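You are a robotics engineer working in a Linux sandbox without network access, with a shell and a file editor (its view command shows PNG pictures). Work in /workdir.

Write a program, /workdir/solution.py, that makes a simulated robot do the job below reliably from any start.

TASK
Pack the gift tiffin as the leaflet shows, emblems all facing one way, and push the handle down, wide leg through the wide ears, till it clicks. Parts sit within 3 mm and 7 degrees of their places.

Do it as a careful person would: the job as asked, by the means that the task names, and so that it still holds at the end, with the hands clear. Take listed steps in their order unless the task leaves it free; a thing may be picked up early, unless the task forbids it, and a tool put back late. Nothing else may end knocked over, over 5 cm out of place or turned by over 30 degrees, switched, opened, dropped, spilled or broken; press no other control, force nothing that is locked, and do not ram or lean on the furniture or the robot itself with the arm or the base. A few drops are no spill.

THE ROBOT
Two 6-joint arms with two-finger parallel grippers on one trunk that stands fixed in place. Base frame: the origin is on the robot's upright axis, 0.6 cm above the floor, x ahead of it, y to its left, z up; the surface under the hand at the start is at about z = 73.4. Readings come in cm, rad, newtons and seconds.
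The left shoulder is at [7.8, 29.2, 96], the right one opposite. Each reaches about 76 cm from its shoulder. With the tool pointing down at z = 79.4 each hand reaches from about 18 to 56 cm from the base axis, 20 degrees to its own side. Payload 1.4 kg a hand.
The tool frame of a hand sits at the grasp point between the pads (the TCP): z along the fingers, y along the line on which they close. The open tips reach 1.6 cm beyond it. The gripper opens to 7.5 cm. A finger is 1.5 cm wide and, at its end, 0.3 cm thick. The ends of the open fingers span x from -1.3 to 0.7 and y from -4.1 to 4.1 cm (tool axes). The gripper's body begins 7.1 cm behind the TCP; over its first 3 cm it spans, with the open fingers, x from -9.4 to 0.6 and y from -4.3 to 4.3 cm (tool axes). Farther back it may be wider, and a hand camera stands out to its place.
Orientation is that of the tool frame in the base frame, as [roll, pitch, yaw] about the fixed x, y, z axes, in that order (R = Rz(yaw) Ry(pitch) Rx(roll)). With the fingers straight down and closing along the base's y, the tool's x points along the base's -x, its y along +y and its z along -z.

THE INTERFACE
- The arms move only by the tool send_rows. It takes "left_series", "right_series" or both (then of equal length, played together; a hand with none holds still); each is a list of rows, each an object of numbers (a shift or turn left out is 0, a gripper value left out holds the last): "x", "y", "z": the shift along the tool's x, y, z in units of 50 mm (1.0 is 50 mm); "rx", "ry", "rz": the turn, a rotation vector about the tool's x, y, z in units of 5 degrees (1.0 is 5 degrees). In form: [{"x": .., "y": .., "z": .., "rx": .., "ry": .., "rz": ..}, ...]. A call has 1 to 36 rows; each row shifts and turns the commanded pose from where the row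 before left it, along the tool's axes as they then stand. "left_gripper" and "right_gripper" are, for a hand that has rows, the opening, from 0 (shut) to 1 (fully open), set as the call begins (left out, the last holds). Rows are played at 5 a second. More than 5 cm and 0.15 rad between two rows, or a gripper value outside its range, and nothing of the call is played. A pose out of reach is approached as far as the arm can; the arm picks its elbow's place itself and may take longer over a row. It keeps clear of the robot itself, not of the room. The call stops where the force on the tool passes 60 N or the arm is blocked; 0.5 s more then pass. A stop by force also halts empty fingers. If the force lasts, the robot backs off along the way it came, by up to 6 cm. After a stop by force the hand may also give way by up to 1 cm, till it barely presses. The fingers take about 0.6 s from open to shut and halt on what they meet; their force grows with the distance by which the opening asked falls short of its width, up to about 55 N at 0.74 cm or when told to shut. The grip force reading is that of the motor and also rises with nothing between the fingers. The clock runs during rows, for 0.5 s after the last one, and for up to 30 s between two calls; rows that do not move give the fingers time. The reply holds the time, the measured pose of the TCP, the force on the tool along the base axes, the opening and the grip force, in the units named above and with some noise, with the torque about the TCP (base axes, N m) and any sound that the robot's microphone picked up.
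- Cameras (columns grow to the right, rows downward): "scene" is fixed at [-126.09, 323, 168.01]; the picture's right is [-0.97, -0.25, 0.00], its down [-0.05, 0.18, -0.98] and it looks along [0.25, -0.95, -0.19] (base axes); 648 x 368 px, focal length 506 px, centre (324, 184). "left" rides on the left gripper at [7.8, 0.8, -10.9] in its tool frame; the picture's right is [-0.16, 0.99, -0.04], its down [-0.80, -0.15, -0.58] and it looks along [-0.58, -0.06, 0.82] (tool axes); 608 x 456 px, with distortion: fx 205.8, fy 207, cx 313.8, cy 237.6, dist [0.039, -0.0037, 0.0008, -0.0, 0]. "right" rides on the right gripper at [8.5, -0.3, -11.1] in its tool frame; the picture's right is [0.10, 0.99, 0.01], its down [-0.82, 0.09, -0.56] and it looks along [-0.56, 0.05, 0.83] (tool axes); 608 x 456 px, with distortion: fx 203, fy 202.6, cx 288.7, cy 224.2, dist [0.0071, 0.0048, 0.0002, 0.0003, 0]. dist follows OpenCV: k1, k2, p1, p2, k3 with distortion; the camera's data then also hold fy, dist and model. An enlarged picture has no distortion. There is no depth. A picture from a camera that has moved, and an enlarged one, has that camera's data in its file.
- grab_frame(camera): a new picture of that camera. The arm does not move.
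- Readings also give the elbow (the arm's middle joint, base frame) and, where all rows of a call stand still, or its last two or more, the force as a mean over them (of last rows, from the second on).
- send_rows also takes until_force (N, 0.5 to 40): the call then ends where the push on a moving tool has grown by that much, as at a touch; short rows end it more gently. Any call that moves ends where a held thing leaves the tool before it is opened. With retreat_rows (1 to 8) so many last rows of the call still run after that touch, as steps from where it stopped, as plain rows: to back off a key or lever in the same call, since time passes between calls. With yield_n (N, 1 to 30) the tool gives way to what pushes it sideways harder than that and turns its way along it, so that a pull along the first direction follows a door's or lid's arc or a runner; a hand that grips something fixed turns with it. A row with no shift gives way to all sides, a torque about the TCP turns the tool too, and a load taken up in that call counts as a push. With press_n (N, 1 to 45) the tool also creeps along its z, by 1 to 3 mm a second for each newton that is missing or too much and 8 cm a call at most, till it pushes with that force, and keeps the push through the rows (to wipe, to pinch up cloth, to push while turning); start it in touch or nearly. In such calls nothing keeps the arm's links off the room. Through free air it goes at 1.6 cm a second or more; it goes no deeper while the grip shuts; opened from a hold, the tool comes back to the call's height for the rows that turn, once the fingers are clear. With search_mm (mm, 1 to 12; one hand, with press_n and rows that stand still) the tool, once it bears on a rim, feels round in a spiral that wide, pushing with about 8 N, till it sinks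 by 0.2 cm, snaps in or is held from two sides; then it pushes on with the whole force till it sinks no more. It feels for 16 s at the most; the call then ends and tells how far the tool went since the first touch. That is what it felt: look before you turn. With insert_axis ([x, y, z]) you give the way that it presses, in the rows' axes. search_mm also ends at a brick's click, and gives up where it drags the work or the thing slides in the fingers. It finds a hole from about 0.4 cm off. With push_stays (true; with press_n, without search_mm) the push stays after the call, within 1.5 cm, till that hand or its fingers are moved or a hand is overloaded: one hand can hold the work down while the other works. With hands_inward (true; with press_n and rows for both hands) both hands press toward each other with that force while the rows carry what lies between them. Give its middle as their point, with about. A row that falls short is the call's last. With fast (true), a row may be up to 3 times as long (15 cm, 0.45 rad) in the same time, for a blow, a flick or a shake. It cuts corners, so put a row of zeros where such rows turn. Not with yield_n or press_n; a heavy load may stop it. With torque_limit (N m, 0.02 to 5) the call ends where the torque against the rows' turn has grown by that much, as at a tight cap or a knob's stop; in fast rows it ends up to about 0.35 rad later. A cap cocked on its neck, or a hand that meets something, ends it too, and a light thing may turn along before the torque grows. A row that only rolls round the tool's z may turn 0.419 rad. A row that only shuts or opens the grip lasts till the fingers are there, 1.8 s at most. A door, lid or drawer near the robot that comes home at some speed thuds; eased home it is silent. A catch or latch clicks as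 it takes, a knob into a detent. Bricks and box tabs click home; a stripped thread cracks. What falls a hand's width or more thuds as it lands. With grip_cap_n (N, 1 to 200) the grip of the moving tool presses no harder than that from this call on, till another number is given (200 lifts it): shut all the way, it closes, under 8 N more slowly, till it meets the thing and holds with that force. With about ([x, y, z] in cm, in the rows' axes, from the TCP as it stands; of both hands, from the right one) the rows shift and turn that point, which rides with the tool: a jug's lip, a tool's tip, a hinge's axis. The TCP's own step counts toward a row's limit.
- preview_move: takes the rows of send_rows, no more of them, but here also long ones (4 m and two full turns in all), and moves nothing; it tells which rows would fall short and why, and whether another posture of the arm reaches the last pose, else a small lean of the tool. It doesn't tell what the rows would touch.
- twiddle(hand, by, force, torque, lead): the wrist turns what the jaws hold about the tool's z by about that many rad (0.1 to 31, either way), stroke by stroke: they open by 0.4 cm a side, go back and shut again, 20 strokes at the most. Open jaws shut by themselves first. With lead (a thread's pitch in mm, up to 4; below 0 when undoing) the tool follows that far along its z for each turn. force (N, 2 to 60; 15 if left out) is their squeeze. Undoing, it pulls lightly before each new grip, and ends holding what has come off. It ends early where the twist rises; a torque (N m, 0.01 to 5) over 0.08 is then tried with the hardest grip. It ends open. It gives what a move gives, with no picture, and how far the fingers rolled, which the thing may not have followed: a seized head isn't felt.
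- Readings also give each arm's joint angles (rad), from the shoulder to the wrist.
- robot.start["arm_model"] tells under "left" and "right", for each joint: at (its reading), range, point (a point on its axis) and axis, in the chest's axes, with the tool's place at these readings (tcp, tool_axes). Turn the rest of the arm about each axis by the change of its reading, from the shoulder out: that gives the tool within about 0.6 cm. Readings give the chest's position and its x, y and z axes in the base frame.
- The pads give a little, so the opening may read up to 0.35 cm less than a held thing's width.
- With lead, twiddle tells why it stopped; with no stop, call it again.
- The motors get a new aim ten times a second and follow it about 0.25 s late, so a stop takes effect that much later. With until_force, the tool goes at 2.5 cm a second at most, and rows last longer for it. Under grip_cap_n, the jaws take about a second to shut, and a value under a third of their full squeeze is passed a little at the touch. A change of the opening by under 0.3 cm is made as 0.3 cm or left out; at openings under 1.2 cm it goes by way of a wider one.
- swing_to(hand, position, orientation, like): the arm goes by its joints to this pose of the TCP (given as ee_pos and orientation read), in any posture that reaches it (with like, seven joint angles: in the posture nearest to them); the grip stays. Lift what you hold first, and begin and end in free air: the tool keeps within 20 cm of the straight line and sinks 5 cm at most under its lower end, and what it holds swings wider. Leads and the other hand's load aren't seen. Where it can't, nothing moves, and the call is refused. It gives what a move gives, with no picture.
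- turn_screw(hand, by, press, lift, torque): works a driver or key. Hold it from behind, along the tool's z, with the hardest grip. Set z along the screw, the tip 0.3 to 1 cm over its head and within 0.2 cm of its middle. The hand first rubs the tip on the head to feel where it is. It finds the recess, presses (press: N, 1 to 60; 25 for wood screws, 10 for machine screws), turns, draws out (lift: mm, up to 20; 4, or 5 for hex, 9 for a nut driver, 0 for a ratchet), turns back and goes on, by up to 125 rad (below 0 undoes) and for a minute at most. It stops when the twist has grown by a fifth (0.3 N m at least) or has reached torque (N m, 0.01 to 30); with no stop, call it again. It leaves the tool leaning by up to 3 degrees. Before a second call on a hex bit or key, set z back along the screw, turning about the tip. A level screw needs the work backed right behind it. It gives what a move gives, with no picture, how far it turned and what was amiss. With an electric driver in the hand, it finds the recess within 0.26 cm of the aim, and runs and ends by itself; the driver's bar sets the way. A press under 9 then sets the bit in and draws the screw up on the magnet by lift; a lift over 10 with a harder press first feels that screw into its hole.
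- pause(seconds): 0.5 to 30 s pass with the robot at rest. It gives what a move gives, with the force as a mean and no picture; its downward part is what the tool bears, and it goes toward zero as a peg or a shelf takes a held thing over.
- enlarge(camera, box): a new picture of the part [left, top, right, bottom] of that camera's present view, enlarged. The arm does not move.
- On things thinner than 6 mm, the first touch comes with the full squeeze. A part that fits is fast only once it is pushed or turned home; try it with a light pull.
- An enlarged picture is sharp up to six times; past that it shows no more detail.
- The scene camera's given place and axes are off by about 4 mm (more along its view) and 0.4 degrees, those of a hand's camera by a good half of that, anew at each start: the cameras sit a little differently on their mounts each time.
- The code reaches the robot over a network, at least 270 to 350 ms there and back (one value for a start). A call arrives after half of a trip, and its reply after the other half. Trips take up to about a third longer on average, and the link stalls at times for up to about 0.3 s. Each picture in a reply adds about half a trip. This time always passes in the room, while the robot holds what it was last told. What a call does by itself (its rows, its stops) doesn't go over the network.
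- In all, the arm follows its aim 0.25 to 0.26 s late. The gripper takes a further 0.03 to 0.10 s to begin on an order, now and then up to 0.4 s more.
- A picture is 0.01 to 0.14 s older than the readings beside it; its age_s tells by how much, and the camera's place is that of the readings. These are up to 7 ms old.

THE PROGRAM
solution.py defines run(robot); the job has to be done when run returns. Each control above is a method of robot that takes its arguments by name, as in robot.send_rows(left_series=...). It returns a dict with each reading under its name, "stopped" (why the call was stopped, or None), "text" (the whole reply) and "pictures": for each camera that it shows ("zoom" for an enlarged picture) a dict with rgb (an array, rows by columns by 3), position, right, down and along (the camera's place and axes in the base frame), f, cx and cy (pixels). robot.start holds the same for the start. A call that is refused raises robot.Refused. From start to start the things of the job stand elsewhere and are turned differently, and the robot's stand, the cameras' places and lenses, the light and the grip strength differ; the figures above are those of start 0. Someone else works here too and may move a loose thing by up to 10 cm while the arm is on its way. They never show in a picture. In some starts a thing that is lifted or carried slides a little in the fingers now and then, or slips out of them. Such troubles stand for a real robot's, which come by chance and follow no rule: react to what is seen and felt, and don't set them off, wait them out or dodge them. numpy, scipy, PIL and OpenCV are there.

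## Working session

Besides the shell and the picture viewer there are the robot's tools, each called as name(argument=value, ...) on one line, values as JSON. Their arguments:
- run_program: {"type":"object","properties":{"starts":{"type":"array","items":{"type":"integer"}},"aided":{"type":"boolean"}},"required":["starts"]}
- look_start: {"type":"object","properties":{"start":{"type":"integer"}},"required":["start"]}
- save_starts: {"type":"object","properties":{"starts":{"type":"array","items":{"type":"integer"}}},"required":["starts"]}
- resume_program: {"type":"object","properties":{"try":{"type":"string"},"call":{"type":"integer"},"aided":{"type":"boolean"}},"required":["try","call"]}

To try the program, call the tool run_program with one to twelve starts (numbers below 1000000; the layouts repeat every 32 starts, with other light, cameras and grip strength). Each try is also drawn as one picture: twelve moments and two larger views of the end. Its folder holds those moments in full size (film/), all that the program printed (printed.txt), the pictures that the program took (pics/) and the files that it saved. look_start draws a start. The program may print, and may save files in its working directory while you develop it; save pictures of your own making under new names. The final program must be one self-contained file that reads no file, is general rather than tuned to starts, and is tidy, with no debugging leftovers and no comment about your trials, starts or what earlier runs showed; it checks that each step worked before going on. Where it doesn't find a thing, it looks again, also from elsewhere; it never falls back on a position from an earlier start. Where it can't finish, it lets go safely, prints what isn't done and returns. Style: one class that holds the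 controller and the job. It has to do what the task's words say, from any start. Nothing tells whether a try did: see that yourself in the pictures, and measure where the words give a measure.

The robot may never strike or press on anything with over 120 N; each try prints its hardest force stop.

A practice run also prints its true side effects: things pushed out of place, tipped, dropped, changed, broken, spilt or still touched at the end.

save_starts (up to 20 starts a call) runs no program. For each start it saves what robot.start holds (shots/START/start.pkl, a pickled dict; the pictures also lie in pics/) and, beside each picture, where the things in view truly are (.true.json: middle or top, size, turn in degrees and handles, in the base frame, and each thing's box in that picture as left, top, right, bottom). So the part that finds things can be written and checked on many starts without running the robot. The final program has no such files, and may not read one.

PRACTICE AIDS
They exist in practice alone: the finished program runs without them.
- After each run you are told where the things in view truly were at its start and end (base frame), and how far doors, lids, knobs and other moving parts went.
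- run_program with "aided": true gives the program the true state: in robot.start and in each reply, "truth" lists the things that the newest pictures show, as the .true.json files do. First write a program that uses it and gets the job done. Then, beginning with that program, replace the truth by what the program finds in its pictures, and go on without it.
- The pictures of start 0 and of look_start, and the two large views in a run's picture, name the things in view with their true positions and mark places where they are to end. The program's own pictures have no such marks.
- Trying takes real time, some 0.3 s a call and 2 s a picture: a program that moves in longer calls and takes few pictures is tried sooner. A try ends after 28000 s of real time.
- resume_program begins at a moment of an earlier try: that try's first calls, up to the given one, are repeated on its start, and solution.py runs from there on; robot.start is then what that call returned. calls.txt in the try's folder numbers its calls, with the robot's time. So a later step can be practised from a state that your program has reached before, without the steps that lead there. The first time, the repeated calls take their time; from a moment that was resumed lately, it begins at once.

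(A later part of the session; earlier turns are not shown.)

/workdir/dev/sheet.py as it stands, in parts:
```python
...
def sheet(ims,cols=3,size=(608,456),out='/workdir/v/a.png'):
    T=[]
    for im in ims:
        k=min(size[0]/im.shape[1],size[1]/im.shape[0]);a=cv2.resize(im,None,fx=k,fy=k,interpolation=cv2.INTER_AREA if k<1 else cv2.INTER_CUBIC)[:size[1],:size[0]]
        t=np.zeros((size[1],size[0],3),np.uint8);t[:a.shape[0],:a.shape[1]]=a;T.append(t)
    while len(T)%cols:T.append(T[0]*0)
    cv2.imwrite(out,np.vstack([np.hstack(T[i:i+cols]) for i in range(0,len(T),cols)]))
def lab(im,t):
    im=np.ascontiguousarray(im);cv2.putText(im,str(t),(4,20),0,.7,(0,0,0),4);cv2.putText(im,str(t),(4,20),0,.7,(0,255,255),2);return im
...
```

View /workdir/v/a.png

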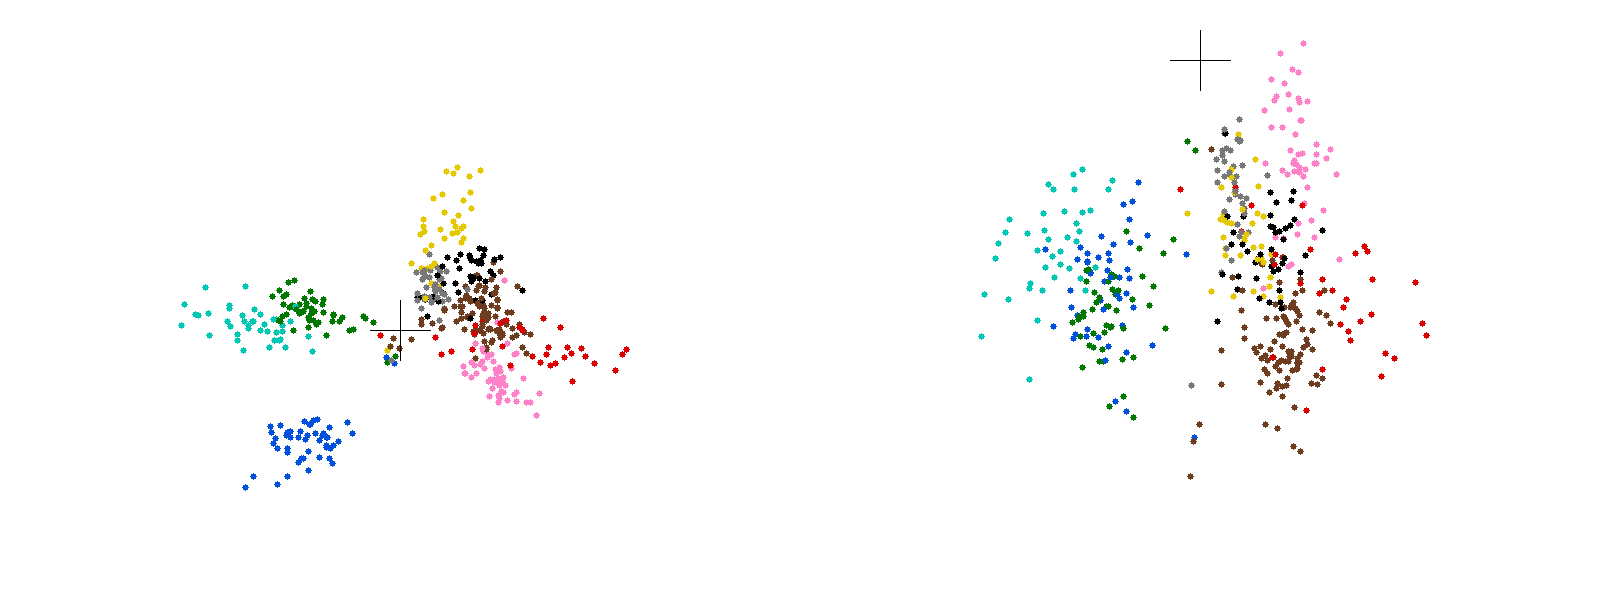

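```bash
cd /workdir && ls && ls dev runs && cat dev/kin.py && cat dev/ctl.py
```

```text
dev
layouts.py
layouts2.py
pics
runs
shots
solution.py
src
start0
v
dev:
col.py
ctl.py
dims.pkl
e1.py
e2.py
e3.py
e4.py
e5.py
fit1.py
fit2.py
fit3.py
fit3b.py
fits.pkl
fits2.pkl
kin.py
po.py
sheet.py
vis0.py

runs:
003_start1
004_start3
005_start1
006_start1
007_start1
007_start8
008_start1
009_start1
009_start8
010_start1
011_start8
import numpy as np, pickle, time, cv2
from scipy.spatial.transform import Rotation
SIDE = {'left': 1.0, 'right': -1.0}
LOW = np.array([-2.58, -1.536, -1.536, -1.536, -1.536, -2.059])
HIGH = np.array([2.58, 2.059, 1.483, 1.536, 1.536, 2.059])
R0 = np.array([[0., 0, 1], [0, 1, 0], [-1, 0, 0]])
WRIST = np.array([4.4, 0, 16.63])
def rot(v): return Rotation.from_rotvec(v).as_matrix()
def logr(R): return Rotation.from_matrix(R).as_rotvec()
def rx(a): return rot([a,0,0])
def ry(a): return rot([0,a,0])
def rz(a): return rot([0,0,a])
def pose(R=np.eye(3), p=(0,0,0)):
    T = np.eye(4); T[:3,:3] = R; T[:3,3] = p; return T
def inv(T): return pose(T[:3,:3].T, -T[:3,:3].T@T[:3,3])
def fk(h, a):
    R = rz(a[0]); p = np.array([6, 30*SIDE[h], 96.]) + R@[2,0,0]
    R = R@ry(a[1]); p = p + R@[0,0,26.4]
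    R = R@ry(a[2]); p = p + R@[24.5,0,6]
    R = R@ry(a[3]); p = p + R@[7.4,0,0]
    R = R@rz(a[4])@rx(a[5])@R0
    return pose(R, p + R@WRIST)
def ik(h, T):
    R = T[:3,:3]; w = T[:3,3] - R@WRIST - [6, 30*SIDE[h], 96.]
    a1 = np.arctan2(w[1], w[0]); M = rz(-a1)@R@R0.T
    a5 = np.arcsin(np.clip(M[1,0],-1,1)); pit = np.arctan2(-M[2,0], M[0,0]); a6 = np.arctan2(-M[1,2], M[1,1])
    r = np.hypot(w[0], w[1]) - 2 - 7.4*np.cos(pit); z = w[2] + 7.4*np.sin(pit)
    L1, L2 = 26.4, np.hypot(24.5, 6); c = (r*r+z*z-L1*L1-L2*L2)/(2*L1*L2)
    if abs(c) > 1: return None
    b = np.arccos(c); a2 = np.arctan2(r, z) - np.arctan2(L2*np.sin(b), L1+L2*np.cos(b))
    a3 = b - np.arctan2(24.5, 6)
    return np.array([a1, a2, a3, pit-a2-a3, a5, a6])
def ok(a, m=0.03): return a is not None and np.all(a > LOW+m) and np.all(a < HIGH-m)
def read_pose(r, h): return pose(Rotation.from_euler('xyz', r[h+'_orientation']).as_matrix(), r[h+'_ee_pos'])
def read_q(r, h): return ik(h, read_pose(r, h))
def read_q0(r, h):
    q = r[h+'_joint angles']; s = SIDE[h]
    return np.array([-s*q[0], q[1], q[3]-np.pi/2, q[4], s*(q[5]-np.pi/2), -s*q[6]])
def rows_between(Ts):
    out = []
    for A, B in zip(Ts[:-1], Ts[1:]):
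        D = inv(A)@B
        out.append(dict(zip(['x','y','z','rx','ry','rz'], map(float, np.r_[D[:3,3]/5, np.degrees(logr(D[:3,:3]))/5]))))
    return out
DOWN = np.diag([-1., 1, -1])
def aim(h, p, tilt=0, roll=0, side=0):
    az = np.arctan2(p[1]-30*SIDE[h], p[0]-6)
    return pose(rz(az)@ry(-np.radians(tilt))@rx(np.radians(side))@DOWN@rz(np.radians(roll)), p)
class Dev:
    def __init__(s, robot):
        s.r = robot; s.last = robot.start; s.log = []; s.pics = []
        s.cmd = {h: read_q(robot.start, h) for h in SIDE}
    def goq(s, h, a, step=0.06, grip=None, hold=0, **kw):
        a0 = s.cmd[h]; n = max(1, int(np.ceil(np.max(np.abs(a-a0)*[1,1,1,.7,.7,.5])/step)))
        while True:
            Ts = [fk(h, a0+(a-a0)*k/n) for k in range(n+1)]
            rows = rows_between(Ts)
            if all(np.linalg.norm([r['x'],r['y'],r['z']])<.95 and np.linalg.norm([r['rx'],r['ry'],r['rz']])<1.6 for r in rows): break
            n += 1
        rows += [{}]*hold
        for i in range(0, len(rows), 36):
            k = {h+'_series': rows[i:i+36]}
            if grip is not None: k[h+'_gripper'] = grip
            s.last = s.r.send_rows(**k, **kw)
            extra = [l for l in s.last['text'].split('\n') if not l.startswith(('left_','right_','chest','clock')) and 'allow a turn' not in l]
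            if extra or s.last['stopped']: print('  !!', s.last['stopped'], extra)
        s.cmd[h] = np.array(a)
        s.log.append(dict(h=h, cmd=np.array(a), q=read_q(s.last,h), T=read_pose(s.last,h), f=s.last[h+'_ft_force'], t=s.last[h+'_torque'], clock=s.last['clock']))
        return s.last
    def go(s, h, T, **kw):
        a = ik(h, T)
        if not ok(a): print('unreachable', h, T[:3,3], a); return None
        return s.goq(h, a, **kw)
    def keep(s, r, name, h, tag):
        p = dict(r['pictures'][name]); p.update(h=h, tag=tag, truth=r.get('truth'), q={k: read_q(s.last,k) for k in SIDE}, T={k: read_pose(s.last,k) for k in SIDE}, cmd=dict(s.cmd), w={k: s.last[k+'_gripper_width'] for k in SIDE})
        s.pics.append(p); return p
    def frame(s, h, tag=''): return s.keep(s.r.grab_frame(camera=h), h, h, tag)
    def zoom_box(s, h, box, tag=''): return s.keep(s.r.enlarge(camera=h, box=[int(b) for b in box]), 'zoom', h, tag)
    def zoom_at(s, h, P, rad, tag=''):
        c = s.r.start['pictures'][h]
        C = pose(np.c_[c['right'], c['down'], c['along']], c['position'])
        if h != 'scene': C = read_pose(s.last, h)@inv(read_pose(s.r.start, h))@C
        x = (inv(C)@np.r_[P,1])[:3]; u = x[:2]/x[2]*c['f']+[c['cx'],c['cy']]; d = max(rad*c['f']/x[2]*np.linalg.norm(x)/x[2], 30)
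        H, W = c['rgb'].shape[:2]
        b = [max(0,u[0]-d), max(0,u[1]-d), min(W,u[0]+d), min(H,u[1]+d)]
        if b[2]-b[0] < 20 or b[3]-b[1] < 20: return None
        return s.zoom_box(h, b, tag)
    def save(s): pickle.dump(dict(log=s.log, pics=s.pics), open('data.pkl','wb'))
np.set_printoptions(precision=3, suppress=True, linewidth=170)
CAL={'left':(np.array([2,0,-2,77,-10,6])*1e-3,np.array([1.85,.13,-.74])),'right':(np.array([7,30,-7,11,-21,-35])*1e-3,np.array([.5,.12,.35]))}
BAND=np.array([1.5,3,1.5,7,6,7])*1e-3
class Dev2(Dev):
    def __init__(s,r):
        Dev.__init__(s,r); s.play={h:np.zeros(6) for h in SIDE}
    def true(s,h): return pose(p=CAL[h][1])@fk(h,read_q(s.last,h)+CAL[h][0])
    def to(s,h,T,its=0,step=.05,grip=None,say=False,**kw):
        a=ik(h,pose(p=-CAL[h][1])@T)
        assert a is not None and ok(a-CAL[h][0],.02),(a,T)
        a=a-CAL[h][0]
        for k in range(its+1):
            dq=a-read_q(s.last,h); dq*=np.abs(dq)>7e-4
            pl=np.where(dq!=0,np.sign(dq)*BAND,s.play[h])
            s.goq(h,s.cmd[h]+dq+pl-s.play[h],step=step,hold=3,grip=grip,**kw); s.play[h]=pl
            if say: print('   err',s.true(h)[:3,3]-T[:3,3],np.round((read_q(s.last,h)-a)*1e3),'lag',np.round((s.cmd[h]-read_q(s.last,h))*1e3),s.last[h+'_ft_force'],s.last[h+'_gripper_width'],s.last[h+'_grasp_force'])
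    def grip(s,h,w,**kw):
        s.goq(h,s.cmd[h],grip=w/7.5,hold=5,**kw); print('grip',w,s.last[h+'_gripper_width'],s.last[h+'_grasp_force'])
    def truth(s,*names):
        for t in s.r.grab_frame(camera='scene')['truth']:
            if any(n in t['name'] for n in names): print('   T',t['name'],t['centre'],t['yaw'],t['tilt'],t['foot_top_z'])
up=lambda z:pose(p=[0,0,z])
def tool(p,yaw,tilt): return pose(rz(np.radians(yaw))@ry(-np.radians(tilt))@DOWN,p)
```

```bash
cd /workdir && cat dev/vis0.py && cat dev/fit1.py && cat dev/fit2.py && cat dev/fit3b.py && cat dev/e4.py && cat dev/sheet.py
```

```text
import numpy as np, cv2
from types import SimpleNamespace as Record
from scipy.spatial import ConvexHull
from scipy.ndimage import gaussian_filter1d
from kin import *
def unit(v): return v/np.maximum(np.linalg.norm(v,axis=-1,keepdims=True),1e-12)
def apply(T,p): return np.asarray(p)@T[:3,:3].T+T[:3,3]
def lathe(profile,n=48):
    a=np.arange(n)*2*np.pi/n
    return np.array([(r*np.cos(t),r*np.sin(t),z) for r,z in profile for t in a])
def block(xs,ys,zs): return np.array([(x,y,z) for x in xs for y in ys for z in zs],float)
def make_shape(solids,wires=(),step=0.25):
    rows=[];planes=[];base=0
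    for k,v in enumerate(solids):
        hull=ConvexHull(v);eq=hull.equations
        planes.append(np.unique(eq.round(5),axis=0))
        for f,(tri,nb) in enumerate(zip(hull.simplices,hull.neighbors)):
            for j,g in enumerate(nb):
                if g<f or eq[f,:3]@eq[g,:3]>0.99999: continue
                a,b=np.delete(tri,j);L=np.linalg.norm(v[b]-v[a]);n=max(1,int(round(L/step)))
                for t in (np.arange(n)+.5)/n:
                    rows.append(np.r_[v[a]+t*(v[b]-v[a]),(v[b]-v[a])/L,eq[f,:3],eq[g,:3],k,base+a,base+b,t])
        base+=len(v)
    r=np.array(rows)
    return Record(points=r[:,:3],tangents=r[:,3:6],faces=r[:,6:12].reshape(-1,2,3),solid=r[:,12].astype(int),planes=planes,wires=wires,ab=r[:,13:16],solids=solids)
def hidden(points,eye,planes,grow=0.0):
    d0=points@planes[:,:3].T+planes[:,3]-grow; d1=planes[:,:3]@eye+planes[:,3]-grow
    with np.errstate(divide='ignore',invalid='ignore'): t=d0/(d0-d1)
    enter=np.where(d0>0,np.where(d1>0,2,t),0).max(1); leave=np.where((d0<=0)&(d1>0),t,1).min(1)
    return enter<leave
def edges(shape,eye):
    ray=unit(eye-shape.points);front=np.einsum('nij,nj->ni',shape.faces,ray)
    sil=front[:,0]*front[:,1]<0
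    crease=(front.min(1)>0.15)&(np.einsum('ni,ni->n',shape.faces[:,0],shape.faces[:,1])<0.3)
    i=np.flatnonzero(sil|crease);P=shape.points[i];keep=np.ones(len(i),bool)
    for k,pl in enumerate(shape.planes): keep&=(shape.solid[i]==k)|~hidden(P,eye,pl,0.04)
    i=i[keep];P,T,S,pol,W=shape.points[i],shape.tangents[i],shape.solid[i],np.zeros(len(i)),np.where(sil[i],1,.5)
    N=unit(np.cross(T,eye-P));N*=np.sign(np.einsum('ni,ni->n',N,shape.faces[i].sum(1)))[:,None]
    for r,z,rho in shape.wires:
        k=~((S==0)&(P[:,2]>z-0.3));P,T,S,pol,W,N,i=P[k],T[k],S[k],pol[k],W[k],N[k],i[k]
        c=lathe([(r,z)],96);t=unit(np.cross([0,0,1],c));n=unit(np.cross(t,eye-c))
        P=np.r_[P,c+rho*n,c-rho*n];T=np.r_[T,t,t];N=np.r_[N,n,-n];S=np.r_[S,[-1]*192];pol=np.r_[pol,[1]*192];W=np.r_[W,[1]*192];i=np.r_[i,[-1]*192]
    W=W*np.linalg.norm(np.cross(T,unit(eye-P)),axis=1)
    return Record(P=P,T=T,N=N,S=S,pol=pol,W=W,i=i)
def make_view(p):
    im=p['rgb'].astype(np.float32);im=im/np.percentile(im,80)
    r,g,b=cv2.split(np.sqrt(im+0.03));im=cv2.merge([(r+g+b)/3,(r-g),(r+g)/2-b])
    return Record(im=cv2.GaussianBlur(im,(0,0),0.8),f=p['f'],c=np.array([p['cx'],p['cy']])-0.5,size=np.array(im.shape[1::-1]),rgb=p['rgb'],
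        C=pose(Rotation.from_matrix(np.c_[p['right'],p['down'],p['along']]).as_matrix(),p['position']))
def project(v,X): return X[...,:2]/np.maximum(X[...,2:],1e-3)*v.f+v.c
def in_picture(v,e,M):
    X=apply(M,e.P);u=project(v,X);t=unit(project(v,X+.01*e.T@M[:3,:3].T)-u);n=np.c_[-t[:,1],t[:,0]]
    n*=np.sign(np.sum(n*(project(v,X+.01*e.N@M[:3,:3].T)-u),1))[:,None]
    return X,u,t,n
def orient_map(v,k):
    im=cv2.GaussianBlur(cv2.resize(v.im,None,fx=1/k,fy=1/k,interpolation=cv2.INTER_AREA),(0,0),0.7)
    gx,gy=cv2.Sobel(im,-1,1,0)/8,cv2.Sobel(im,-1,0,1)/8
    xx,yy,xy=(gx*gx).sum(2),(gy*gy).sum(2),(gx*gy).sum(2);d=xx+yy+0.02**2
    return np.dstack([(xx-yy)/d,2*xy/d,gx[...,0]/np.sqrt(d),gy[...,0]/np.sqrt(d)])
def coarse(v,shape,cands,reach,mid,only=None):
    z=apply(cands[0],mid)[2];k=max(1,0.11*v.f/z);om=orient_map(v,k);R=int(reach*v.f/z/k)+1;best=(-9,None)
    H,W=om.shape[:2];pad=cv2.copyMakeBorder(om,2*R,2*R,2*R,2*R,cv2.BORDER_CONSTANT)
    for M in cands:
        e=edges(shape,inv(M)[:3,3]);X,u,t,n=in_picture(v,e,M);q=np.rint((u+.5)/k-.5).astype(int)
        w=np.where(e.pol[:,None]>0,np.c_[0*n,n],np.c_[n[:,0]**2-n[:,1]**2,2*n[:,0]*n[:,1],0*n])*e.W[:,None]
        ok_=(q>=-R).all(1)&(q<[W+R,H+R]).all(1);s=np.zeros((2*R+1,2*R+1),np.float32)
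        for (x,y),wi in zip(q[ok_]+R,w[ok_].astype(np.float32)): s+=pad[y:y+2*R+1,x:x+2*R+1]@wi
        s/=e.W.sum();y,x=np.unravel_index(s.argmax(),s.shape)
        if s[y,x]>best[0]:
            m=apply(M,mid);best=(s[y,x],pose(p=np.r_[np.array([x-R,y-R])*k*m[2]/v.f,0])@M)
    return best
def find_edges(v,u,t,n,pol,spread):
    L=int(2.5*spread)+4;o=np.arange(-L,L+1.)
    g=(u[:,None,None]+t[:,None,None]*np.array([-3,-1.5,0,1.5,3])[:,None,None]+n[:,None,None]*o[:,None]).astype(np.float32)
    prof=cv2.remap(v.im,g.reshape(-1,len(o),2),None,cv2.INTER_LINEAR,borderMode=cv2.BORDER_REPLICATE).reshape(len(u),5,-1,3).mean(1)
    d=gaussian_filter1d(prof,1.0,axis=1,order=1,mode='nearest');m=np.linalg.norm(d,axis=2)
    a,b,c=m[:,:-2],m[:,1:-1],m[:,2:];peak=(b>a)&(b>=c)&(b>0.006)&((pol[:,None]==0)|(d[:,1:-1,0]>0))
    s=peak*b/(b+0.03)*np.exp(-.5*(o[1:-1]/spread)**2);j=s.argmax(1);r=np.arange(len(u));a,b,c=a[r,j],b[r,j],c[r,j]
    return o[1:-1][j]+.5*(a-c)/np.minimum(a-2*b+c,-1e-9)*(s[r,j]>0),(s[r,j]>0)*b/(b+0.015)
def refine(v,shape,M,mid,prior=(.02,.02,.02,30,30,30)):
    M0=M
    for spread in (.2,.14,.1,.07,.05,.04,.04):
        e=edges(shape,inv(M)[:3,3]);X,u,t,n=in_picture(v,e,M);px=v.f/X[:,2];sp=max(1.5,spread*px.mean())
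        inside=(u>4).all(1)&(u<v.size-5).all(1)
        off,w0=find_edges(v,u,t,n,e.pol,sp);w0=w0*inside*e.W
        g=np.c_[n,-(n*X[:,:2]).sum(1)/X[:,2]];sc=np.linalg.norm(g,axis=1);g=(g/sc[:,None])@M[:3,:3];res=off/px/sc
        J=np.c_[g,np.cross(e.P,g)];x=np.zeros(6)
        for _ in range(5):
            w=w0/(1+((res-J@x)/(0.5*sp/px))**2)**2
            A=J.T@(J*w[:,None]);x=np.linalg.solve(A+np.diag(prior),J.T@(w*res))
        M=M@pose(rot(x[3:]),x[:3])
    res=res-J@x;good=(w0>0)&(np.abs(res)<np.maximum(.05,1.2/px))
    return Record(M=M,A=A,J=J,res=res,w=w,e=e,u=u,n=n,off=off,good=good,inside=inside,support=(good*e.W).sum()/max(1,(inside*e.W).sum()),g=g)
def draw(v,f,k=1):
    im=cv2.resize((255*(v.rgb[:,:,::-1]/255.)**.7).astype(np.uint8),None,fx=k,fy=k,interpolation=cv2.INTER_CUBIC)
    for u,g in zip(f.u,f.good): cv2.circle(im,tuple(np.rint(((u+.5)*k-.5)*16).astype(int)),int(20*k**.5),(0,255,0) if g else (0,0,255),-1,cv2.LINE_AA,4)
    return im[::-1,::-1]
def tin(D):
    s=[lathe([(D['rf'],D['zf']),(D['rb'],D['zb']),(D['r'],D['zc']),(D['r'],D['h']-.02)]),
       block([D['ei'],D['eo']],[-D['en'],D['en']],[D['e0'],D['e1']]),block([-D['ei'],-D['eo']],[-D['ew'],D['ew']],[D['e0'],D['e1']])]
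    return s,[(4.52,D['h']-.13,D['rho'])]
def tub(D): return [lathe([(D['rb'],D['zb']),(D['r'],D['z1']),(D['r2'],D['z2']),(D['rt'],3.1)])],[]
def lid(D): return [lathe([(D['r'],D['z0']),(D['r'],D['z1']),(D['rm'],D['zm']),(0.9,D['z2'])]),lathe([(D['k0'],D['kz0']),(D['k1'],D['kz1']),(D['k2'],3.0)],24)],[]
DIM={'deep':(tin,dict(rf=4.1,zf=0,rb=4.5,zb=.2,r=4.6,zc=.5,h=7.5,ei=4.65,eo=5.8,en=1.0,ew=1.5,e0=5.2,e1=7.1,rho=.135)),
     'flat':(tin,dict(rf=4.1,zf=0,rb=4.5,zb=.4,r=4.6,zc=.7,h=4.8,ei=4.65,eo=5.8,en=1.0,ew=1.5,e0=3.3,e1=4.4,rho=.135)),
     'tub':(tub,dict(rb=2.6,zb=0,r=2.72,z1=.15,r2=2.75,z2=2.95,rt=2.6)),
     'lid':(lid,dict(r=4.6,z0=.45,z1=.6,rm=3,zm=1.15,z2=1.5,k0=.8,kz0=1.5,k1=.95,kz1=2.8,k2=.8))}
def kind(n): return 'deep' if 'deep' in n else 'tub' if 'tub' in n else 'lid' if 'lid' in n else 'flat'
import sys,time
from vis0 import *
from sheet import *
SH={k:make_shape(*f(D)) for k,(f,D) in DIM.items()}
out=[];ims=[];t0=time.time()
for r in ('007_start1','007_start8'):
  d=pickle.load(open(f'/workdir/runs/{r}/data.pkl','rb'))['pics']
  for i,p in enumerate(d):
    if 'obj' not in p: continue
    o=p['obj'];v=make_view(p);sh=SH[kind(o['name'])]
    M=inv(v.C)@pose(rz(np.radians(o['yaw'])),o['centre'][:2]+[o['foot_top_z'][0]]);mid=np.array([0,0,o['size'][2]*.8]);m=apply(M,mid)
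    s,M=coarse(v,sh,[pose(p=m*k)@M for k in (-.06,-.03,0,.03,.06)],4,mid)
    m=apply(M,mid);s,M=coarse(v,sh,[pose(p=m*k)@M for k in (-.04,-.02,0,.02,.04)],.6,mid)
    f=refine(v,sh,M,mid);f=refine(v,sh,f.M,mid)
    out.append(dict(run=r,i=i,M=f.M,support=f.support,kind=kind(o['name']),inside=f.inside.mean()))
    if len(out)%18==0: ims.append(lab(draw(v,f),'%d %.2f %.2f'%(i,s,f.support)))
print(len(out),time.time()-t0)
for k in DIM: print(k,np.percentile([o['support'] for o in out if o['kind']==k],[0,10,50,90]))
pickle.dump(out,open('/workdir/dev/fits.pkl','wb'));sheet(ims,4,(420,315))
import sys,time
from vis0 import *
from sheet import *
def calib(f,D,items,its=8,fixed=()):
    D=dict(D);names=[n for n in D if n not in fixed]
    for it in range(its):
        sh=make_shape(*f(D));V0=np.vstack(sh.solids);dV=[];dW=[]
        for n in names:
            s,w=f({**D,n:D[n]+.01});dV.append((np.vstack(s)-V0)/.01);dW.append((np.array(w)-np.array(sh.wires))/.01)
        H=np.eye(len(names))*3;b=np.zeros(len(names));sup=[]
        for o in items:
            r=refine(o['v'],sh,o['M'],None,prior=(.02,.02,.02,3,3,3));o['M']=r.M;o['f']=r;o['support']=r.support;sup.append(r.support)
            if r.support<.5: continue
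            ab=sh.ab[r.e.i];a,bb,t=ab[:,0].astype(int),ab[:,1].astype(int),ab[:,2:]
            Jd=[]
            for dv,dw in zip(dV,dW):
                dp=dv[a]*(1-t)+dv[bb]*t
                if len(dw):
                    k=r.e.i<0;dp[k]=dw[0][1]*np.array([0,0,1])+dw[0][2]*r.e.N[k]
                Jd.append((dp*r.g).sum(1))
            Jd=np.array(Jd).T;w=np.maximum(r.w,.3*r.inside*r.e.W*(r.off!=0)*(it<its-3));B=r.J.T@(Jd*w[:,None]);A=r.J.T@(r.J*w[:,None])+np.eye(6)*1e-2
            H+=Jd.T@(Jd*w[:,None])-B.T@np.linalg.solve(A,B);b+=Jd.T@(w*r.res)-B.T@np.linalg.solve(A,r.J.T@(w*r.res))
        x=np.linalg.solve(H,b)
        for n,dx in zip(names,x): D[n]=round(float(D[n]+np.clip(dx*1.3,-.15,.15)),3)
    print(np.percentile(sup,[0,10,50,90]),D)
    return D
if __name__=='__main__':
  fits=pickle.load(open('fits.pkl','rb'));P={r:pickle.load(open(f'/workdir/runs/{r}/data.pkl','rb'))['pics'] for r in ('007_start1','007_start8')}
  ims=[];res={}
  for k,(f,D) in DIM.items():
    items=[o for o in fits if o['kind']==k]
    for o in items:o['v']=make_view(P[o['run']][o['i']])
    res[k]=calib(f,D,items,12,fixed=('h','rf','zf','rm')+(('z0',) if k=='lid' and 0 else ()))
    ims+=[lab(draw(o['v'],o['f']),o['i']) for o in items[2::len(items)//3][:3]]
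    for o in items:o['A']=o['f'].A;del o['v'],o['f']
  pickle.dump(fits,open('fits2.pkl','wb'));pickle.dump(res,open('dims.pkl','wb'));sheet(ims,3,(500,375))
import sys
from vis0 import *
from scipy.optimize import least_squares
fits=pickle.load(open('fits2.pkl','rb'))
def frames(h,a):
    R = rz(a[0]); p = np.array([6, 30*SIDE[h], 96.]);O=[(p,R[:,2])];p=p+R@[2,0,0];O.append((p,R[:,1]))
    R = R@ry(a[1]); p = p + R@[0,0,26.4];O.append((p,R[:,1]))
    R = R@ry(a[2]); p = p + R@[24.5,0,6];O.append((p,R[:,1]))
    R = R@ry(a[3]); p = p + R@[7.4,0,0];O.append((p,R[:,2]))
    R = R@rz(a[4]);O.append((p,R[:,0]));R=R@rx(a[5])@R0
    return O,p+R@[0,0,6.]
def grav(h,a):
    O,c=frames(h,a);ms=[(1,1.5,(O[1][0]+O[2][0])/2),(2,1.0,(O[2][0]+O[3][0])/2),(3,.5,O[4][0]),(5,1.1,c)]
    return np.array([sum(np.cross(x-p,[0,0,-m*.0981])@ax for k,m,x in ms if k>=j) for j,(p,ax) in enumerate(O)])
SIG=np.r_[[.015]*3,[.05]*3,[.05]*6,[.004]*3,[.025]*3,.03,[.01]*3,[.15]*3,[.005]*12,[.02]*4]
for run in ('007_start1','007_start8'):
  P=pickle.load(open(f'/workdir/runs/{run}/data.pkl','rb'))['pics']
  for h in ('left','right'):
    obs=[(P[o['i']],o) for o in fits if o['run']==run and P[o['i']]['h']==h and o['support']>.8 and o['inside']>.9]
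    X=np.mean([inv(p['T'][h])@make_view(p).C for p,o in obs[:5]],0);G=[grav(h,p['q'][h]) for p,o in obs]
    def res(x,use,raw=False):
        x=x*use;out=[]
        for (p,o),g in zip(obs,G):
            a=p['q'][h];t=p['obj'];sg=np.sign(p['cmd'][h]-a)
            T=fk(h,a+x[:6]+x[6:12]*g*.01+x[25:31]*sg+x[31:37]*a)@pose(rot(x[12:15]),x[15:18]*10)@X
            T=pose(rot(x[19:22]),x[22:25]*10)@pose(p=[-6,-30*SIDE[h],-92])@T;T[:3,3]+=[6,30*SIDE[h],92]
            s=1+x[18]+x[37+['deep','flat','tub','lid'].index(o['kind'])];zt={'deep':7.5,'flat':4.8,'tub':1.55,'lid':.7}[o['kind']]
            e=apply(T,apply(o['M'],[0,0,zt])*s)-(t['centre'][:2]+[t['foot_top_z'][0]+zt*s]);n=T[:3,:3]@o['M'][:3,2]
            out.append(np.r_[e,np.degrees(n[:2])*(.1 if not raw else 1)])
        return np.array(out) if raw else np.r_[np.ravel(out),x*.08/SIG]
    print(run,h,len(obs))
    for name,idx in [('min',[*range(6),*range(12,18),22,23,24]),('+grav',[*range(18),22,23,24]),('+lash',[*range(18),22,23,24,*range(25,31)])]:
        use=np.zeros(41);use[list(idx)+[18,39,40]]=1;I=np.flatnonzero(use)
        def full(y): x=np.zeros(41);x[I]=y;return x
        r=least_squares(lambda y:res(full(y),use),np.zeros(len(I)),method='lm',max_nfev=4*len(I));x=full(r.x)
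        print('  %-10s'%name,np.sqrt((res(x,use,True)**2).mean(0)),np.round(r.x*1000).astype(int) if name in('min','+grav','+base','+lash','all') else '')
def run(robot):
    d = Dev2(robot);h='left'
    d.to('right',aim('right',[28,-12,103],50))
    d.to('right',aim('right',[6+36*np.cos(.8),-30+36*np.sin(.8),100],80))
    def show(T,obj,rad,tag):
        d.to(h,T); P=(d.true(h)@np.r_[obj,1])[:3]
        d.zoom_at('right',P+[0,0,.5],rad,tag); d.zoom_box(h,[0,0,608,456],'own'+tag)
    # yellow tin
    c=np.array([31.9,37.9,79.55]);yaw=-30;n=np.array([-np.sin(np.radians(yaw)),np.cos(np.radians(yaw)),0])
    G=tool(c+4.45*n-[0,0,.6],yaw,20);obj=(inv(G)@np.r_[c-[0,0,2.4],1])[:3]
    d.to(h,up(15)@G,grip=2.5/7.5);d.to(h,up(4)@G,2,say=True);d.to(h,G,2,step=.02,say=True)
    d.grip(h,0);d.truth('yellow');d.to(h,up(3)@G,1,step=.02,say=True);d.truth('yellow');d.to(h,up(14)@G)
    show(tool([40,18,97],-20,30),obj,7,'tin');show(tool([40,18,97],-20,20),obj,6,'tin');show(tool([38,16,99],20,35),obj,7,'tin')
    d.to(h,up(14)@G);d.to(h,up(2)@G,2);d.to(h,up(-.1)@G,1,step=.02,say=True);d.grip(h,2.5);d.to(h,up(5)@G,step=.02);d.truth('yellow');d.to(h,up(14)@G)
    # lid
    G=tool([44.4,50.8,77.9],28,22);obj=(inv(G)@[44.4,50.8,76,1])[:3]
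    d.to(h,up(15)@G,grip=4/7.5);d.to(h,up(4)@G,2);d.to(h,G,2,step=.02,say=True)
    d.grip(h,0);d.truth('lid');d.to(h,up(3)@G,1,step=.02);d.truth('lid');d.to(h,up(14)@G)
    show(tool([42,12,95],-20,22),obj,6,'lid');show(tool([42,12,100],0,35),obj,6,'lid')
    d.to(h,up(14)@G);d.to(h,up(2)@G,2);d.to(h,up(-.1)@G,1,step=.02);d.grip(h,4);d.to(h,up(5)@G,step=.02);d.truth('lid');d.to(h,up(18)@G)
    # tub
    G=tool([51,12.1,78.3],-22,22);G[:3,3]-=.55*np.array([np.cos(-.384),np.sin(-.384),0]);obj=(inv(G)@[51,12.1,76.4,1])[:3]
    d.to(h,up(15)@G,grip=1);d.to(h,up(4)@G,2);d.to(h,G,2,step=.02,say=True)
    d.grip(h,0,grip_cap_n=15);d.truth('choco');d.to(h,up(3)@G,1,step=.02);d.truth('choco');d.to(h,up(14)@G)
    show(tool([42,12,96],-20,22),obj,5,'tub')
    Q=pose(p=[34.6-51,22.3-12.1,0])@G
    d.to(h,up(12)@Q);d.to(h,up(8)@Q,2,say=True);d.zoom_box(h,[0,0,608,456],'ownin')
    for z in [5,3.5,2.5,2,1.5,1,.6,.3,0]:
        print(z);d.to(h,up(z)@Q,1,step=.02,say=True);d.truth('choco','deep')
        if z in(3.5,.6): d.zoom_box(h,[0,0,608,456],'ownin');d.zoom_at('scene',[34.6,22.3,82],9,'in')
    d.grip(h,6.0);d.to(h,up(5)@Q,step=.02);d.to(h,up(14)@Q);d.truth('choco','deep')
    # handle
    a=np.radians(-82);u=np.array([np.cos(a),np.sin(a),0])
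    R=rot(-u*np.radians(-45))@rz(a)@DOWN
    G=pose(R,[50.15,-6.55,91.1]);G=G@pose(p=[.5,0,-.2]);obj=(inv(G)@[50.4,-6.5,79,1])[:3];print(R)
    d.to(h,aim(h,[40,22,102],35),grip=4.5/7.5);d.to(h,G@pose(p=[0,0,-5]),2);d.to(h,G,2,step=.02,say=True);d.zoom_box(h,[0,0,608,456],'ownh')
    d.grip(h,0,grip_cap_n=200);d.truth('handle')
    for z in (2,4,6,14): d.to(h,up(z)@G,1,step=.02,say=True)
    d.truth('handle')
    for yaw in (0,35,70):
        T=pose(rz(np.radians(yaw))@R,[45,13,108]);show(T,obj,7,'handle');d.truth('tiffin handle')
    d.save()
import sys,pickle,cv2,numpy as np,glob
def sheet(ims,cols=3,size=(608,456),out='/workdir/v/a.png'):
    T=[]
    for im in ims:
        k=min(size[0]/im.shape[1],size[1]/im.shape[0]);a=cv2.resize(im,None,fx=k,fy=k,interpolation=cv2.INTER_AREA if k<1 else cv2.INTER_CUBIC)[:size[1],:size[0]]
        t=np.zeros((size[1],size[0],3),np.uint8);t[:a.shape[0],:a.shape[1]]=a;T.append(t)
    while len(T)%cols:T.append(T[0]*0)
    cv2.imwrite(out,np.vstack([np.hstack(T[i:i+cols]) for i in range(0,len(T),cols)]))
def lab(im,t):
    im=np.ascontiguousarray(im);cv2.putText(im,str(t),(4,20),0,.7,(0,0,0),4);cv2.putText(im,str(t),(4,20),0,.7,(0,255,255),2);return im
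if __name__=='__main__':
    d=pickle.load(open(glob.glob(f'/workdir/runs/{sys.argv[1]}*/data.pkl')[0],'rb'))
    pre=tuple(sys.argv[2].split(','));cols=int(sys.argv[3]);w=int(sys.argv[4])
    sheet([lab(p['rgb'][:,:,::-1] if p['h']=='scene' else p['rgb'][::-1,::-1,::-1],f"{i} {p['tag']}") for i,p in enumerate(d['pics']) if p['tag'].startswith(pre) or str(i) in pre],cols,(w,w*3//4))
```

View /workdir/start0/pics/000_left.png

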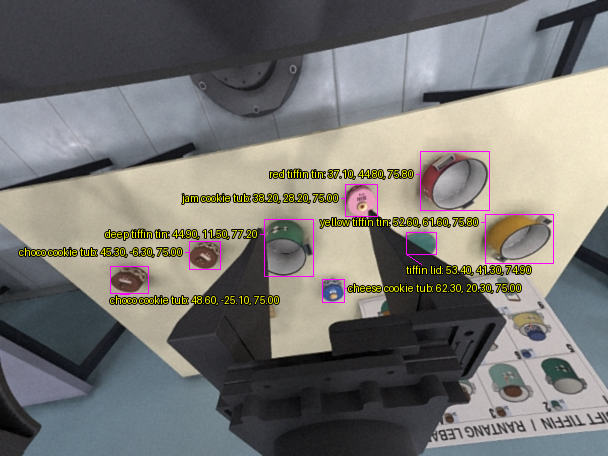

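```bash
cd /workdir && ls -la v | head -50; ls runs/003_start1/pics runs/004_start3/pics | head -60; python3 -c "
import pickle
d=pickle.load(open('runs/006_start1/data.pkl','rb'))['pics']
print([(i,p['tag'],p['rgb'].shape) for i,p in enumerate(d)])
d=pickle.load(open('runs/005_start1/data.pkl','rb'))['pics']
print([(i,p['tag'],p['rgb'].shape) for i,p in enumerate(d)])
"; cat shots/1/pics/*scene.true.json | head -c 3000
```

```text
total 1060
drwxr-xr-x 2 agent agent    4096 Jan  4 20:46 .
drwxr-xr-x 9 agent agent    4096 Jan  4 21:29 ..
-rw-r--r-- 1 agent agent   34904 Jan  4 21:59 a.png
-rw-r--r-- 1 agent agent 1037897 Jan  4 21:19 b.png
runs/003_start1/pics:
000_left.json
000_left.png
000_right.json
000_right.png
000_scene.json
000_scene.png
001_zoom.json
001_zoom.png
002_zoom.json
002_zoom.png
003_zoom.json
003_zoom.png
004_zoom.json
004_zoom.png
005_zoom.json
005_zoom.png
006_zoom.json
006_zoom.png
007_zoom.json
007_zoom.png
008_zoom.json
008_zoom.png
009_left.json
009_left.png

runs/004_start3/pics:
000_left.json
000_left.png
000_right.json
000_right.png
000_scene.json
000_scene.png
[(0, 'own1', (454, 608, 3)), (1, 'own0.7', (454, 608, 3)), (2, 'own0.25', (454, 608, 3)), (3, 'own0', (454, 608, 3)), (4, 'fing', (456, 608, 3)), (5, 'fing0', (454, 608, 3)), (6, 'fings', (368, 648, 3)), (7, 'fing', (456, 608, 3)), (8, 'fing-90', (454, 608, 3)), (9, 'fings', (368, 648, 3)), (10, 'fing', (456, 608, 3)), (11, 'fing-90', (454, 608, 3)), (12, 'fings', (368, 648, 3)), (13, 'fing', (456, 608, 3)), (14, 'fing45', (454, 608, 3)), (15, 'fings', (368, 648, 3)), (16, 'h', (456, 608, 3)), (17, 'handle', (454, 608, 3)), (18, 'htop', (454, 608, 3)), (19, 'htop', (454, 608, 3)), (20, 'h', (456, 608, 3)), (21, 'handle', (454, 608, 3)), (22, 'htop', (454, 608, 3)), (23, 'htop', (454, 608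, 3)), (24, 'h', (456, 608, 3)), (25, 'handle', (454, 608, 3)), (26, 'htop', (454, 608, 3)), (27, 'htop', (454, 608, 3)), (28, 'h', (456, 608, 3)), (29, 'handle', (454, 608, 3)), (30, 'htop', (454, 608, 3)), (31, 'htop', (454, 608, 3)), (32, 'tub', (454, 608, 3)), (33, 'tub', (454, 608, 3))]
[]
{"time_s": 0.0, "things": [{"name": "deep tiffin tin", "centre": [34.6, 22.3, 78.5], "size": [11.5, 9.2, 7.4], "yaw": -25.0, "tilt": 0, "foot_top_z": [74.8, 82.2], "box": [229, 236, 259, 269]}, {"name": "choco cookie tub", "centre": [34.0, -2.8, 76.4], "size": [5.4, 5.4, 3.0], "yaw": 168.0, "tilt": 0, "foot_top_z": [74.8, 77.9], "box": [264, 222, 279, 235]}, {"name": "choco cookie tub", "centre": [51.0, 12.1, 76.4], "size": [5.4, 5.4, 3.0], "yaw": -50.0, "tilt": 0, "foot_top_z": [74.8, 77.9], "box": [203, 233, 219, 247]}, {"name": "yellow tiffin tin", "centre": [31.9, 37.9, 77.2], "size": [11.5, 9.2, 4.7], "yaw": -46.0, "tilt": 0, "foot_top_z": [74.8, 79.6], "box": [216, 266, 248, 295]}, {"name": "cheese cookie tub", "centre": [40.1, -18.3, 76.4], "size": [5.4, 5.4, 3.0], "yaw": 124.0, "tilt": 0, "foot_top_z": [74.8, 77.9], "box": [263, 206, 277, 218]}, {"name": "red tiffin tin", "centre": [29.4, 52.6, 77.2], "size": [11.5, 9.2, 4.7], "yaw": -118.0, "tilt": 0, "foot_top_z": [74.8, 79.6], "box": [197, 292, 238, 326]}, {"name": "jam cookie tub", "centre": [60.7, -2.0, 76.4], "size": [5.4, 5.4, 3.0], "yaw": -87.0, "tilt": 0, "foot_top_z": [74.8, 77.9], "box": [197, 216, 212, 229]}, {"name": "tiffin lid", "centre": [44.4, 50.8, 76.3], "size": [9.1, 9.1, 2.9], "yaw": 76.0, "tilt": 0, "foot_top_z": [74.8, 77.8], "box": [154, 295, 189, 314]}, {"name": "tiffin handle", "centre": [50.4, -6.5, 83.9], "size": [10.5, 2.0, 16.1], "yaw": -82.0, "tilt": 2, "foot_top_z": [75.8, 92.0], "box": [227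, 179, 238, 220]}, {"name": "handle stand", "centre": [50.7, -6.5, 76.8], "size": [16.1, 7.6, 4.0], "yaw": -82.0, "tilt": 0, "foot_top_z": [74.8, 78.8], "box": [218, 208, 248, 233]}]}
```

```bash
cd /workdir && python3 - <<'E'
import sys; sys.path.insert(0,'dev')
from sheet import *
ims=[cv2.imread(f'runs/003_start1/pics/00{i}_zoom.png')[::-1,::-1] for i in range(1,9)]
sheet([lab(im,i+1) for i,im in enumerate(ims)],4,(480,360))
d=pickle.load(open('runs/006_start1/data.pkl','rb'))['pics']
sheet([lab(d[i]['rgb'][::-1,::-1,::-1],i) for i in (17,18,19,21,22,23,25,26,27,29,30,31)],3,(600,450),out='v/b.png')
E
```

```text
(no output)
```

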